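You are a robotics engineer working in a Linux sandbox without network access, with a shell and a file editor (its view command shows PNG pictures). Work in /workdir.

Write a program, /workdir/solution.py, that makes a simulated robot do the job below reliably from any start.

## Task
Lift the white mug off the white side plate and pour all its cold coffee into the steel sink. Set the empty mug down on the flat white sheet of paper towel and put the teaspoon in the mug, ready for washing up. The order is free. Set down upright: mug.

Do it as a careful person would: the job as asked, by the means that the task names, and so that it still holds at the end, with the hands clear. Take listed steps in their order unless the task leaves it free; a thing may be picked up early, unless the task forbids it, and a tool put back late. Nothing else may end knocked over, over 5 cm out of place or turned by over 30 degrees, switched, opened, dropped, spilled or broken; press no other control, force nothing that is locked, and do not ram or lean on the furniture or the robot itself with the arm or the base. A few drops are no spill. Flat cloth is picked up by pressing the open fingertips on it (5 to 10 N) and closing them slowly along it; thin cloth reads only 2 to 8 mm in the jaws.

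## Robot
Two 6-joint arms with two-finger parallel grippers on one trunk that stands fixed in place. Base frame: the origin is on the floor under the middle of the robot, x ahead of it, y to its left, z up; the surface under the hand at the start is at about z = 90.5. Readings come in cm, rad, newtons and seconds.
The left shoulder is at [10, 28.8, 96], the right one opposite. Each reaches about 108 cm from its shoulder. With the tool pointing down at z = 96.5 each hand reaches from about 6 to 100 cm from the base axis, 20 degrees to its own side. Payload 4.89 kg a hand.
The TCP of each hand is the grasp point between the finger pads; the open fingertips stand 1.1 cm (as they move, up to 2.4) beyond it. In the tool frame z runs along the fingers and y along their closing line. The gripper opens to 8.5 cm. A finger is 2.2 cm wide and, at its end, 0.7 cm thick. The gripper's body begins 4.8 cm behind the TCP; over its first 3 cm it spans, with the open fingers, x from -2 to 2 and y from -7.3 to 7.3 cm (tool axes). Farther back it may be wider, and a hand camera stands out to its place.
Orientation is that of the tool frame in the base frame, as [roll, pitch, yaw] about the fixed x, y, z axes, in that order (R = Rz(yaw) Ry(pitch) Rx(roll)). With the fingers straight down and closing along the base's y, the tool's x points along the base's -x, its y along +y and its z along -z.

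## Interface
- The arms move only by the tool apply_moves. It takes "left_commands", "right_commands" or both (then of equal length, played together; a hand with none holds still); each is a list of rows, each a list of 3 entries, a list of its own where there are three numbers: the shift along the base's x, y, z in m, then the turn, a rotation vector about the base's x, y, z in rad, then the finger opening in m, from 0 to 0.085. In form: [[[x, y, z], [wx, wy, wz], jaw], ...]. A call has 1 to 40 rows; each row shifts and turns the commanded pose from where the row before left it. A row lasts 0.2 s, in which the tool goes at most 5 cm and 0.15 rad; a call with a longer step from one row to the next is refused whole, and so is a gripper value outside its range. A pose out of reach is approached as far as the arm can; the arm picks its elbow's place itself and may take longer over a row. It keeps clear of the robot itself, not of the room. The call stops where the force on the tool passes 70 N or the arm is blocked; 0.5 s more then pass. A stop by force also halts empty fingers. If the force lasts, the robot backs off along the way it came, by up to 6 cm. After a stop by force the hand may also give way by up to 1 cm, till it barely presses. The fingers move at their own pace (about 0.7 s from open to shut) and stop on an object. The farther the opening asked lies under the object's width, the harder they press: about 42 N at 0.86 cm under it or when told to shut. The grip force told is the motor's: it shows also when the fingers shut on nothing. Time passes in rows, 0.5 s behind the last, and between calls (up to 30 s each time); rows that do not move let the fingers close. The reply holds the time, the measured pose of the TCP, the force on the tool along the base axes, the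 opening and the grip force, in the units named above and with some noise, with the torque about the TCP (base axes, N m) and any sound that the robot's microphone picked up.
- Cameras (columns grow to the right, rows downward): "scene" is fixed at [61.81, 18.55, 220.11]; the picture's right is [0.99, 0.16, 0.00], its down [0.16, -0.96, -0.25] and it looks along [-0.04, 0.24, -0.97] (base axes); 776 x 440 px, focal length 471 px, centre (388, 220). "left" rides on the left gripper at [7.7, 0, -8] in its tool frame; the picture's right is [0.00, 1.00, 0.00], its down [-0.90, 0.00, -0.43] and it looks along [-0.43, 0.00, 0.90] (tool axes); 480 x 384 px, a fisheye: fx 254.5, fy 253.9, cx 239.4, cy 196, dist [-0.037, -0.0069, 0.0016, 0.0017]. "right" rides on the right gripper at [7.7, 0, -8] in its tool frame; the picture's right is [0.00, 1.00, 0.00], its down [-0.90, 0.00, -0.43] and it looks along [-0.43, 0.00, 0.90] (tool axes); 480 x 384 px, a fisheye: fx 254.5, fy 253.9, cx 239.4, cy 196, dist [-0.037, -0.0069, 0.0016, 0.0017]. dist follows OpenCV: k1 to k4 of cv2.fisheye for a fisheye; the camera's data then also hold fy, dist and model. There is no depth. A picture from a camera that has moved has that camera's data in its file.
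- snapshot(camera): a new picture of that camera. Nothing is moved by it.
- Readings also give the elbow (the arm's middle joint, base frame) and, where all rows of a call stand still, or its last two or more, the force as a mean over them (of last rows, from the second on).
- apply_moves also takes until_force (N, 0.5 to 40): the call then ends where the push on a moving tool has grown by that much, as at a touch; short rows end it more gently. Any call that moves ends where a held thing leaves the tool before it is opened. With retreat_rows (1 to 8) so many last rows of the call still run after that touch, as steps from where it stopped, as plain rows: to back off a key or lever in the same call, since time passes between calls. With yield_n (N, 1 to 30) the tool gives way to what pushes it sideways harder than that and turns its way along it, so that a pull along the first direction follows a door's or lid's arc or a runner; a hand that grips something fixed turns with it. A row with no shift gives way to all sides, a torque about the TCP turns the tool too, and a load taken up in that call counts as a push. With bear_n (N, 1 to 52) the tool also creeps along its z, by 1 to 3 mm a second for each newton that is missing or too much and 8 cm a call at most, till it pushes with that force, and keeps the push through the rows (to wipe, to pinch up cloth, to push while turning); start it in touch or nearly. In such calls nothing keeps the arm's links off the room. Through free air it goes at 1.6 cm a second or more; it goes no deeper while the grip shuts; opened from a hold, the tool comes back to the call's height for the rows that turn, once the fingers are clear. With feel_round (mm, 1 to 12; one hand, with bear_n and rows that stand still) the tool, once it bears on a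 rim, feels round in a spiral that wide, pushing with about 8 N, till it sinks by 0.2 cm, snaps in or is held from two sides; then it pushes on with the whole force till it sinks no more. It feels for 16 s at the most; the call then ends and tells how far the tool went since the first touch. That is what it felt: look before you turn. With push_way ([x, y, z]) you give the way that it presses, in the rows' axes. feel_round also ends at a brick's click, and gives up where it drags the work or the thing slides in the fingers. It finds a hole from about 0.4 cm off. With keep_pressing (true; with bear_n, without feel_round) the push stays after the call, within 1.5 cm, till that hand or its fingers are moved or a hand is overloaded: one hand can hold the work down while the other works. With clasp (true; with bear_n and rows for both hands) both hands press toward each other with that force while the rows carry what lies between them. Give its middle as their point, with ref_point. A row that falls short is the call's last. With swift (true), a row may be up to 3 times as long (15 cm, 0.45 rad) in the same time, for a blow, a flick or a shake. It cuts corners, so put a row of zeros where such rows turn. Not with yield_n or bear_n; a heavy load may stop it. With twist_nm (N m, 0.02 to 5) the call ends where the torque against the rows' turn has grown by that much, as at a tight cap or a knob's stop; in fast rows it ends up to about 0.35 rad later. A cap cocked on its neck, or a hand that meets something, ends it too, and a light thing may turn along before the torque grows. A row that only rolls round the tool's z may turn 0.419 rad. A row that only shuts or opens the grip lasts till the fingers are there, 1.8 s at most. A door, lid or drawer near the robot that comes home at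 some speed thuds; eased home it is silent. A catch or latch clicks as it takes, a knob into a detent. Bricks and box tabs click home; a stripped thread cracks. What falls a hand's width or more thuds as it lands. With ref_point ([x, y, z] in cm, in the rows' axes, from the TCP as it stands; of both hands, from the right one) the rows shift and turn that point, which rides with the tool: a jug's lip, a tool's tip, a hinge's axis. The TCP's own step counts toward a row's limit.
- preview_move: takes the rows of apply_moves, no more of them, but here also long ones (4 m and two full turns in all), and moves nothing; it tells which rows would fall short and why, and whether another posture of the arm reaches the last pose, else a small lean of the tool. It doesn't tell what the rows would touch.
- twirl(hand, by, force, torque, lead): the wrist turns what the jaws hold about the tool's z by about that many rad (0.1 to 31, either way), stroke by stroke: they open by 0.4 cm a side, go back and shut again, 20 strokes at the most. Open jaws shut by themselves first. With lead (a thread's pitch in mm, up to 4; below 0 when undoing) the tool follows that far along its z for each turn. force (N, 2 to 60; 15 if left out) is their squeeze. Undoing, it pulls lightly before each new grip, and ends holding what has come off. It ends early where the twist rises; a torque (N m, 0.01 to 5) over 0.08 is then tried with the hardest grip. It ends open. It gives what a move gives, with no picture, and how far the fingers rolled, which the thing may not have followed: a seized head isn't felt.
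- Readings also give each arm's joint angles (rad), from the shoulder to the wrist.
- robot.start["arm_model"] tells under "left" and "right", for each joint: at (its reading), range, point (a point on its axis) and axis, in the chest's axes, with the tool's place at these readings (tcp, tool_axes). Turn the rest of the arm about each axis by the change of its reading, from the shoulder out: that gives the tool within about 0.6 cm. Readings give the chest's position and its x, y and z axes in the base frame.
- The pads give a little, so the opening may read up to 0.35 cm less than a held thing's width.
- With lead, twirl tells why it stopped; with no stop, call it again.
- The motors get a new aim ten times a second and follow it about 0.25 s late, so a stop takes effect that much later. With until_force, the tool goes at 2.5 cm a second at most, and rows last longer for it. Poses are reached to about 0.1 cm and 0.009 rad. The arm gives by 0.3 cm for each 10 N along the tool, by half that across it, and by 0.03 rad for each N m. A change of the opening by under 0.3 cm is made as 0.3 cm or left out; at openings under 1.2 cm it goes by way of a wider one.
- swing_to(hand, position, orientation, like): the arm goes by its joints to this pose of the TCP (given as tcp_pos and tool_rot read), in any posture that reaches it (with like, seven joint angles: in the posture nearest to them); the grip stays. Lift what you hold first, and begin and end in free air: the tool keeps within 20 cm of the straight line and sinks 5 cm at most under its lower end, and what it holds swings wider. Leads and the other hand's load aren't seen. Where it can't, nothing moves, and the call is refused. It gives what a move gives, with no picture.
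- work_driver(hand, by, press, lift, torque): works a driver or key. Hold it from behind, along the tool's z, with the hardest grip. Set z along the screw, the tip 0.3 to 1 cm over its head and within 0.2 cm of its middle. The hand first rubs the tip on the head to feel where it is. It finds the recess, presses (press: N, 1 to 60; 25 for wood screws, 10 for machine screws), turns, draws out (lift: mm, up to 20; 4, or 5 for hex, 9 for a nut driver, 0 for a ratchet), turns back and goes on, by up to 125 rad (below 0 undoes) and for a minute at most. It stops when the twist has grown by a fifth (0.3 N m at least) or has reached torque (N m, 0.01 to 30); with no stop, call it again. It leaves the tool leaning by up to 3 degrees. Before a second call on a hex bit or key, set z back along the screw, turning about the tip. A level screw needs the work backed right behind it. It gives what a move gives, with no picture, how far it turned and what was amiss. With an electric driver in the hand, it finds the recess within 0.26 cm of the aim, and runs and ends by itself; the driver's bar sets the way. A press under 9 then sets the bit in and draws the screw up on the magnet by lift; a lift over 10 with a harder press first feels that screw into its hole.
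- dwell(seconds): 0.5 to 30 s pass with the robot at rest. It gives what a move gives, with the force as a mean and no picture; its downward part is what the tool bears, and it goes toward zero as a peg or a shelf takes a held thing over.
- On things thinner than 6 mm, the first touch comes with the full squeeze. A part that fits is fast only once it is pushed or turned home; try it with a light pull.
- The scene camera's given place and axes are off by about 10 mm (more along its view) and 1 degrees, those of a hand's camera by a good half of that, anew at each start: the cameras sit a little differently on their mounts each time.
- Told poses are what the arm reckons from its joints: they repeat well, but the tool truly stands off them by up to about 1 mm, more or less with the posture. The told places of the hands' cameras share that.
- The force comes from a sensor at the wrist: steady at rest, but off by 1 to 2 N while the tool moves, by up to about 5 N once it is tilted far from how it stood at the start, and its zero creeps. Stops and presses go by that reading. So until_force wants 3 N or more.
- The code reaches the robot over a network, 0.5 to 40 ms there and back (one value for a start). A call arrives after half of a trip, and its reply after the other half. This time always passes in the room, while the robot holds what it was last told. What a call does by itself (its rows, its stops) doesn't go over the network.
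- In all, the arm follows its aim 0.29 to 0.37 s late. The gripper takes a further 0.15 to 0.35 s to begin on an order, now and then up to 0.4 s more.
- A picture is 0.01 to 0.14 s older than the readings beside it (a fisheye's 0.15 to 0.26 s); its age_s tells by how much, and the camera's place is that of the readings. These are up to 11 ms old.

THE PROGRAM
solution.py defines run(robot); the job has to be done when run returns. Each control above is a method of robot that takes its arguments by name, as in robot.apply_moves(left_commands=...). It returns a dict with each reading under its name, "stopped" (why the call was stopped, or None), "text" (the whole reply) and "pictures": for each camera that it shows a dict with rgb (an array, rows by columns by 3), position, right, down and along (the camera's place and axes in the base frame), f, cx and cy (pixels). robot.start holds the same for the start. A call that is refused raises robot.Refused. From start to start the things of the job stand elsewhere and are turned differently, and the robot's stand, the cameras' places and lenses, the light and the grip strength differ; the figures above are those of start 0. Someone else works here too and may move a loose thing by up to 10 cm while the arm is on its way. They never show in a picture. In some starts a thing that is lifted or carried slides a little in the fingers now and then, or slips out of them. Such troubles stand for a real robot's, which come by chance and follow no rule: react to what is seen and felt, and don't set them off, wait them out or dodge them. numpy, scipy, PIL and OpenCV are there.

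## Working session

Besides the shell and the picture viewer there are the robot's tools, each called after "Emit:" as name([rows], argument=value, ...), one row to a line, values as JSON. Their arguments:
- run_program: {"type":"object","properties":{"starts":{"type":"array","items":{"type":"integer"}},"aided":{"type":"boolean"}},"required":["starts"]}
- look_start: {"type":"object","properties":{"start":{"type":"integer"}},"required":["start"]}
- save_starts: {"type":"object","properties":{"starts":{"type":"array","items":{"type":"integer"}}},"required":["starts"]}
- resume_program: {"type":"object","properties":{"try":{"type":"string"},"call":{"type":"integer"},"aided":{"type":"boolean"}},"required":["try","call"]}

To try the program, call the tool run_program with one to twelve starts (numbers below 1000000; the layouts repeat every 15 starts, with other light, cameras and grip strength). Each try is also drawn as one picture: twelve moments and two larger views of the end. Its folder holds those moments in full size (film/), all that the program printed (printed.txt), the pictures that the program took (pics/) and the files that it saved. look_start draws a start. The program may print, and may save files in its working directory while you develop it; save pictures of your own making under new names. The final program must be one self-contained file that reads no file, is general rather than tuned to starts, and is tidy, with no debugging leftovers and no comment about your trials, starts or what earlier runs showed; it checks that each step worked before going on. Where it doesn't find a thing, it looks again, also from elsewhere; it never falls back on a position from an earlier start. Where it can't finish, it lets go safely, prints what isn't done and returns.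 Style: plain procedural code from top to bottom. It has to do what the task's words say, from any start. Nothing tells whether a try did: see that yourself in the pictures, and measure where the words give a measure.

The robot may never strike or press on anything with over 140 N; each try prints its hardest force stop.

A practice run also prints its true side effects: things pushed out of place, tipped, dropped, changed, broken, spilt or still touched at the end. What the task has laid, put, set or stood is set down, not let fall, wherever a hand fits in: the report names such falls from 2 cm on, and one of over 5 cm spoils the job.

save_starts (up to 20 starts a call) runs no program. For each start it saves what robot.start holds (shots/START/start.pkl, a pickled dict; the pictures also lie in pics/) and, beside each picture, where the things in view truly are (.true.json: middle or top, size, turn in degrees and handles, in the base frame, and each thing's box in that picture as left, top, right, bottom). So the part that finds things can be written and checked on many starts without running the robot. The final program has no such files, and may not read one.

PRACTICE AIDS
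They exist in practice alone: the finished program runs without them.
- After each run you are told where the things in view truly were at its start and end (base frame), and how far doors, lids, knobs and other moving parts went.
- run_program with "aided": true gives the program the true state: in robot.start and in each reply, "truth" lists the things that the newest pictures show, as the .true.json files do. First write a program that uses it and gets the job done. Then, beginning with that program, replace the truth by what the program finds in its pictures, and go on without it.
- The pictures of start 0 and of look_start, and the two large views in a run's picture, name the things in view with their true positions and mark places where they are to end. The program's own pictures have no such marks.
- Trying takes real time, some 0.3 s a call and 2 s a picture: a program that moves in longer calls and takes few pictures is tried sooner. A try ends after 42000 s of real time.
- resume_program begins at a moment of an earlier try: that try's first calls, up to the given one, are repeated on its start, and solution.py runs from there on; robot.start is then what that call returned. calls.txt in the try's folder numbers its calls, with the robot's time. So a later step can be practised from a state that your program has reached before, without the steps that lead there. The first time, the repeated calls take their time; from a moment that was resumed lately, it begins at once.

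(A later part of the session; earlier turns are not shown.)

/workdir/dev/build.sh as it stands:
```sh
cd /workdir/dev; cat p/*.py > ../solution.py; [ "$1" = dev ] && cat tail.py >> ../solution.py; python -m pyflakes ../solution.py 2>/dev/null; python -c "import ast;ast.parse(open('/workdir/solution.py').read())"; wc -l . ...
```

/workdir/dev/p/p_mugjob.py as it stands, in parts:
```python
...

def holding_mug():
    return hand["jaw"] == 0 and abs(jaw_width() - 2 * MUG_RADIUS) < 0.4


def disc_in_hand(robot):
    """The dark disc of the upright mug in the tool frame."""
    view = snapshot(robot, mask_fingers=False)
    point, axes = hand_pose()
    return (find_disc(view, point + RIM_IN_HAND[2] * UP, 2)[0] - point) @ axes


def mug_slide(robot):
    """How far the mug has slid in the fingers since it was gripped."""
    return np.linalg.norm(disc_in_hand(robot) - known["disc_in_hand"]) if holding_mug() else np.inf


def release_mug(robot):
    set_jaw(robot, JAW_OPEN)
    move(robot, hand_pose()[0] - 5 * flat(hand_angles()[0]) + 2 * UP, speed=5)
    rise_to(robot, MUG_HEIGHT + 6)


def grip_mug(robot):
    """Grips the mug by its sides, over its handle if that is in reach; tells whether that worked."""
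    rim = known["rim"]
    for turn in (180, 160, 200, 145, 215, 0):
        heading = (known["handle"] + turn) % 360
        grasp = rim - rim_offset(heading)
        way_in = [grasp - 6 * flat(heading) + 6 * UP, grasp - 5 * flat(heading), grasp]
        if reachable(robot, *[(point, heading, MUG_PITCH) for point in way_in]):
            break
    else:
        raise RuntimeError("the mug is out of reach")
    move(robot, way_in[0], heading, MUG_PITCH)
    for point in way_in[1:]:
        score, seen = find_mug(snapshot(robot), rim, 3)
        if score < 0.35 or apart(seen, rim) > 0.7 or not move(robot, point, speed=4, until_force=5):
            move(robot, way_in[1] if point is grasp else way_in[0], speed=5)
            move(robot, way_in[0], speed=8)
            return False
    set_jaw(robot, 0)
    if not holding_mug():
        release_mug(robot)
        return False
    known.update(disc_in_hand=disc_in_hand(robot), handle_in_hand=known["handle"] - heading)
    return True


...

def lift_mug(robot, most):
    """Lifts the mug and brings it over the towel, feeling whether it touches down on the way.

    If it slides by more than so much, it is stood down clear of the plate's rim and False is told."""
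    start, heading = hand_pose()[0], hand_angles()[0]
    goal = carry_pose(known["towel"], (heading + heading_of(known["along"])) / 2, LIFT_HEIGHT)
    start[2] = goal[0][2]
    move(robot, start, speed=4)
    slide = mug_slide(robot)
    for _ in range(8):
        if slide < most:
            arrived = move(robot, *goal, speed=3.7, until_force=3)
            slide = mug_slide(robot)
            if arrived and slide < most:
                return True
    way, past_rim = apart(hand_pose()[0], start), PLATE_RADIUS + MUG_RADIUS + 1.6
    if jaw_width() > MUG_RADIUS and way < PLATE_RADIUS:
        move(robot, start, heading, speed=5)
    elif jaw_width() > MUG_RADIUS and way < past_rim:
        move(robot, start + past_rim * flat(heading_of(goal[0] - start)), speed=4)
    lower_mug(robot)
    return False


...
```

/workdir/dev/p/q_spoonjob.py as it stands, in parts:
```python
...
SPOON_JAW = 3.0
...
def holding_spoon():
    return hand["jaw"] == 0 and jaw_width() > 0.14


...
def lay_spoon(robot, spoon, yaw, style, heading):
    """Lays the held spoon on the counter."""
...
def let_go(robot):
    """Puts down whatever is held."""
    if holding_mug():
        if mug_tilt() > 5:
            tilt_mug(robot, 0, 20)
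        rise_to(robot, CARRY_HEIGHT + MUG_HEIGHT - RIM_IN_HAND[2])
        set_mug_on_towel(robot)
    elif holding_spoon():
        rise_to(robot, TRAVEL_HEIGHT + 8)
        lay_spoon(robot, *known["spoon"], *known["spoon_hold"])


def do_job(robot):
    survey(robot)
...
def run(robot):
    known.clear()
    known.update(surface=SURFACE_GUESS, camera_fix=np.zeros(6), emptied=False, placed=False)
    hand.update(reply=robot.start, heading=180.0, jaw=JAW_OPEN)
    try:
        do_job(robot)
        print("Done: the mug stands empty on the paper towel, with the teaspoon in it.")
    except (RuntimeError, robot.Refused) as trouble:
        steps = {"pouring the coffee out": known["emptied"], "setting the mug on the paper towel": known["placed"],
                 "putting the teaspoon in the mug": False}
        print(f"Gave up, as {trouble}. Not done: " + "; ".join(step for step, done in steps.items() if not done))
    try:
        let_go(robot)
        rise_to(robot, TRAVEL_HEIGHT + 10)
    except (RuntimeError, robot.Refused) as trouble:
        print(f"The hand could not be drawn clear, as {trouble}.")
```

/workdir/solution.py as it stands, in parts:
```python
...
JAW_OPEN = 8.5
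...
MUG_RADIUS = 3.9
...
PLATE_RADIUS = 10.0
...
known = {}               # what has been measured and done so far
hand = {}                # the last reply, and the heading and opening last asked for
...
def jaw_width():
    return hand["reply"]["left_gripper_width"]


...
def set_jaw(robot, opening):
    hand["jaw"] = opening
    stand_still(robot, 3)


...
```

View /workdir/runs/025_start51/film.png

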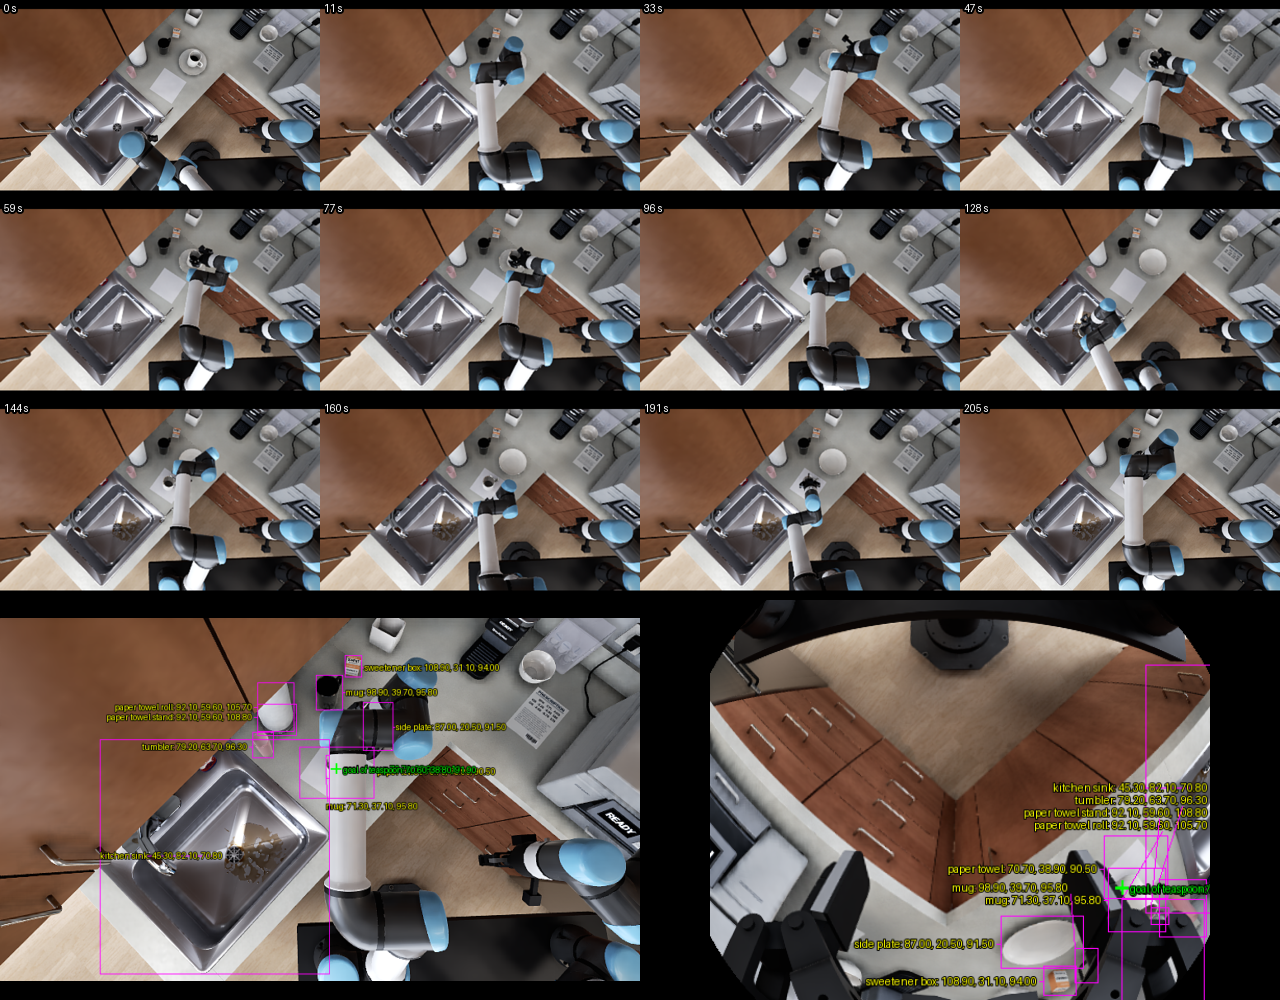

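```bash
cd /workdir/dev && cat s3.py && python s3.py ../runs/025_start* 2>&1 | tail -14
```

```text
exec(open('t.py').read())
ims=[]
for r in sys.argv[1:]:
    L=[l.split()[1] for l in open(f'/workdir/runs/{r}/log.txt') if 'signs_of' in l]
    for v in ug(r,L[0],L[-1]):
        im=raw(v)[112:292,150:330];ims.append(lab(im,r[4:]+v['p']['tag']))
save(ims,8,1)
```

```bash
cd /workdir/dev && python s3.py $(cd ../runs; ls -d 025_start*) 2>&1 | tail -14; grep -h signs_of ../runs/025_start*/log.txt | awk '{printf "%s ", $NF}'
```

```text
0.19 0.61 0.19 0.65 0.26 0.59 0.16 0.60 0.17 0.51 0.23 0.67 0.16 0.56 0.52 0.86 0.29 0.68 0.16 0.55 0.35 0.73 0.19 0.64 
```

View /workdir/dev/m0.png

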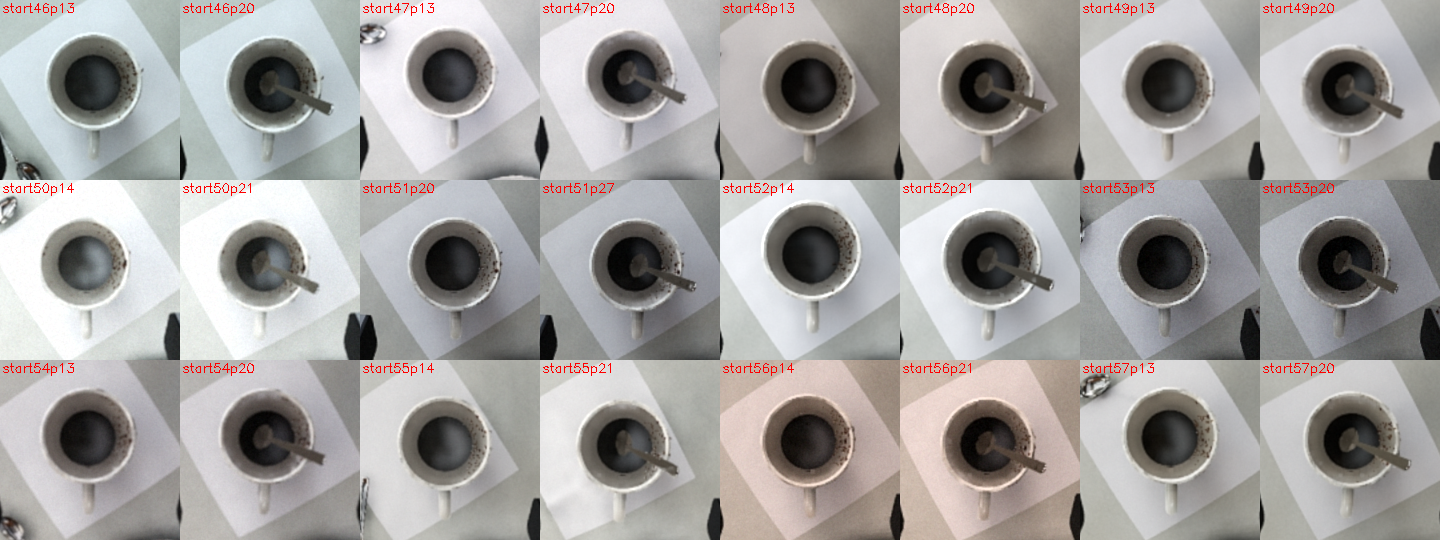

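```bash
cd /workdir && python - <<'E'
import re
def sub(path, a, b):
    s=open(path).read(); assert s.count(a)==1,(path,a,s.count(a)); open(path,'w').write(s.replace(a,b))
q='dev/p/q_spoonjob.py'; p='dev/p/p_mugjob.py'
sub(q,'''        lay_spoon(robot, *known["spoon"], *known["spoon_hold"])
''','''        lay_spoon(robot, *known["spoon"], *known["spoon_hold"])
    elif hand["jaw"] == 0:
        set_jaw(robot, JAW_OPEN)
''')
sub(q,'''    return hand["jaw"] == 0 and jaw_width() > 0.14
''','''    return hand["jaw"] == 0 and "spoon_hold" in known and 0.14 < jaw_width() < SPOON_JAW
''')
sub(q,'''    except (RuntimeError, robot.Refused) as trouble:
        steps''','''    except (RuntimeError, ValueError, robot.Refused) as trouble:
        steps''')
sub(p,'''    known.update(disc_in_hand=disc_in_hand(robot), handle_in_hand=known["handle"] - heading)
''','''    known.update(handle_in_hand=known["handle"] - heading, placed=False)
    known["disc_in_hand"] = disc_in_hand(robot)
''')
sub(p,'''def lift_mug(robot, most):
    """Lifts the mug and brings it over the towel, feeling whether it touches down on the way.

    If it slides by more than so much, it is stood down clear of the plate's rim and False is told."""''',
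'''def lift_mug(robot, most):
    """Lifts the mug and brings it over the towel, feeling whether it touches down; tells whether that worked.

    A mug that slides in the fingers by more than the most allowed is stood down clear of the plate's rim."""''')
E
bash dev/build.sh && cp solution.py dev/sol_v5_final.py
awk 'length>120' solution.py | wc -l; grep -n "open(\|truth\|pickle\|print(\|import " solution.py; echo; grep -n "#" solution.py | grep -v "# -----"; diff <(sed '/^import pickle as _pk/,$d' dev/sol_v4.py) solution.py
python - <<'E'
import ast,re
s=open('/workdir/solution.py').read();t=ast.parse(s)
names=[n.name for n in t.body if isinstance(n,ast.FunctionDef)]+[x.id for n in t.body if isinstance(n,ast.Assign) for tg in n.targets for x in ast.walk(tg) if isinstance(x,ast.Name)]
print('unused:',[n for n in names if len(re.findall(r'\b'+n+r'\b',s))<2])
E
```

```text
1002 ../solution.py
0
6:import cv2
7:import numpy as np
8:from scipy.optimize import least_squares
9:from scipy.spatial.transform import Rotation
993:        print("Done: the mug stands empty on the paper towel, with the teaspoon in it.")
997:        print(f"Gave up, as {trouble}. Not done: " + "; ".join(step for step, done in steps.items() if not done))
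1002:        print(f"The hand could not be drawn clear, as {trouble}.")

12:CAMERA_AT = np.array([7.7, 0.0, -8.0])       # hand camera, in the tool frame
16:SURFACE_GUESS = 90.5     # the counter's height, until it is measured
20:BASIN_AHEAD = 2.8        # the basin lies this far in front of the sink's middle
24:RIM_RADIUS = 3.62        # where the rim meets the inner wall
25:DISC_RADIUS = 3.35       # of the coffee's surface and of the mug's bottom
28:BOWL_AT = 4.6            # from the spoon's middle to that of its bowl
30:known = {}               # what has been measured and done so far
31:hand = {}                # the last reply, and the heading and opening last asked for
406:DOWN_PITCH = 64.5        # the camera then looks straight down
634:# Balls round fingers, knuckles, body, wrist and camera: x, y, z in the tool frame, and radius.
639:FINGER_CORNER = np.array([-1.1, 0, 2.36])    # the lowest point of a nearly shut, slanted hand
641:# Two ways to take the spoon, as pitch and distance behind its middle: to stand it up, and just to move it.
680:RIM_IN_HAND = np.array([0.18, 0, 2.52])      # ahead, left and up from the TCP, the mug upright
682:CARRY_HEIGHT = 4.6                           # of the mug's foot over the counter
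683:LIFT_HEIGHT = 3.6                            # just over the plate's rim: a slipping mug stays between the fingers
843:TRAVEL_HEIGHT = 17       # the hand then clears the mug
844:STAND_PITCH = 130        # the slanted hold then has the spoon nearly upright
734c734,735
<     known.update(disc_in_hand=disc_in_hand(robot), handle_in_hand=known["handle"] - heading)
---
>     known.update(handle_in_hand=known["handle"] - heading, placed=False)
>     known["disc_in_hand"] = disc_in_hand(robot)
759c760
<     """Lifts the mug and brings it over the towel, feeling whether it touches down on the way.
---
>     """Lifts the mug and brings it over the towel, feeling whether it touches down; tells whether that worked.
761c762
<     If it slides by more than so much, it is stood down clear of the plate's rim and False is told."""
---
>     A mug that slides in the fingers by more than the most allowed is stood down clear of the plate's rim."""
847c848
<     return hand["jaw"] == 0 and jaw_width() > 0.14
---
>     return hand["jaw"] == 0 and "spoon_hold" in known and 0.14 < jaw_width() < SPOON_JAW
971a973,974
>     elif hand["jaw"] == 0:
>         set_jaw(robot, JAW_OPEN)
991c994
<     except (RuntimeError, robot.Refused) as trouble:
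---
>     except (RuntimeError, ValueError, robot.Refused) as trouble:
1000,1001d1002
< 
< 
unused: []
```

```bash
cd /workdir && python - <<'E'
def sub(path, a, b):
    s=open(path).read(); assert s.count(a)==1,(path,a,s.count(a)); open(path,'w').write(s.replace(a,b))
q='dev/p/q_spoonjob.py'; p='dev/p/p_mugjob.py'
sub(q,'''    elif hand["jaw"] == 0:
        set_jaw(robot, JAW_OPEN)
''','')
sub(q,'''hand["jaw"] == 0 and "spoon_hold" in known and 0.14 < jaw_width() < SPOON_JAW''','''hand["jaw"] == 0 and "spoon_hold" in known and jaw_width() > 0.14''')
sub(p,'''def holding_mug():
    return hand["jaw"] == 0 and abs(jaw_width() - 2 * MUG_RADIUS) < 0.4
''','''def holding_mug():
    return hand["jaw"] == 0 and jaw_width() > MUG_RADIUS


def holding_mug_squarely():
    return holding_mug() and abs(jaw_width() - 2 * MUG_RADIUS) < 0.4
''')
sub(p,'''known["disc_in_hand"]) if holding_mug() else np.inf''','''known["disc_in_hand"]) if holding_mug_squarely() else np.inf''')
sub(p,'''    if not holding_mug():
        release_mug(robot)''','''    if not holding_mug_squarely():
        release_mug(robot)''')
sub(p,'if jaw_width() > MUG_RADIUS and way < PLATE_RADIUS','if holding_mug() and way < PLATE_RADIUS')
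sub(p,'elif jaw_width() > MUG_RADIUS and way < past_rim','elif holding_mug() and way < past_rim')
E
bash dev/build.sh && cp solution.py dev/sol_v5_final.py && awk 'length>120' solution.py | wc -l; md5sum solution.py; grep -n "holding_mug" solution.py; ls runs/025_start51 runs/025_start51/pics | head -40
```

```text
1004 ../solution.py
0
5d3b36761afc1291de2bc18fb3027e50  solution.py
690:def holding_mug():
694:def holding_mug_squarely():
695:    return holding_mug() and abs(jaw_width() - 2 * MUG_RADIUS) < 0.4
707:    return np.linalg.norm(disc_in_hand(robot) - known["disc_in_hand"]) if holding_mug_squarely() else np.inf
735:    if not holding_mug_squarely():
746:    if holding_mug():
759:    if holding_mug():
779:    if holding_mug() and way < PLATE_RADIUS:
781:    elif holding_mug() and way < past_rim:
809:    if holding_mug():
969:    if holding_mug():
runs/025_start51:
calls.txt
film
film.png
log.txt
pics
printed.txt
solution.py
views.pkl

runs/025_start51/pics:
000_left.json
000_left.png
000_right.json
000_right.png
000_scene.json
000_scene.png
004_left.json
004_left.png
008_left.json
008_left.png
012_left.json
012_left.png
016_left.json
016_left.png
021_left.json
021_left.png
025_left.json
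025_left.png
029_left.json
029_left.png
034_left.json
034_left.png
037_left.json
037_left.png
041_left.json
041_left.png
052_left.json
052_left.png
056_left.json
```

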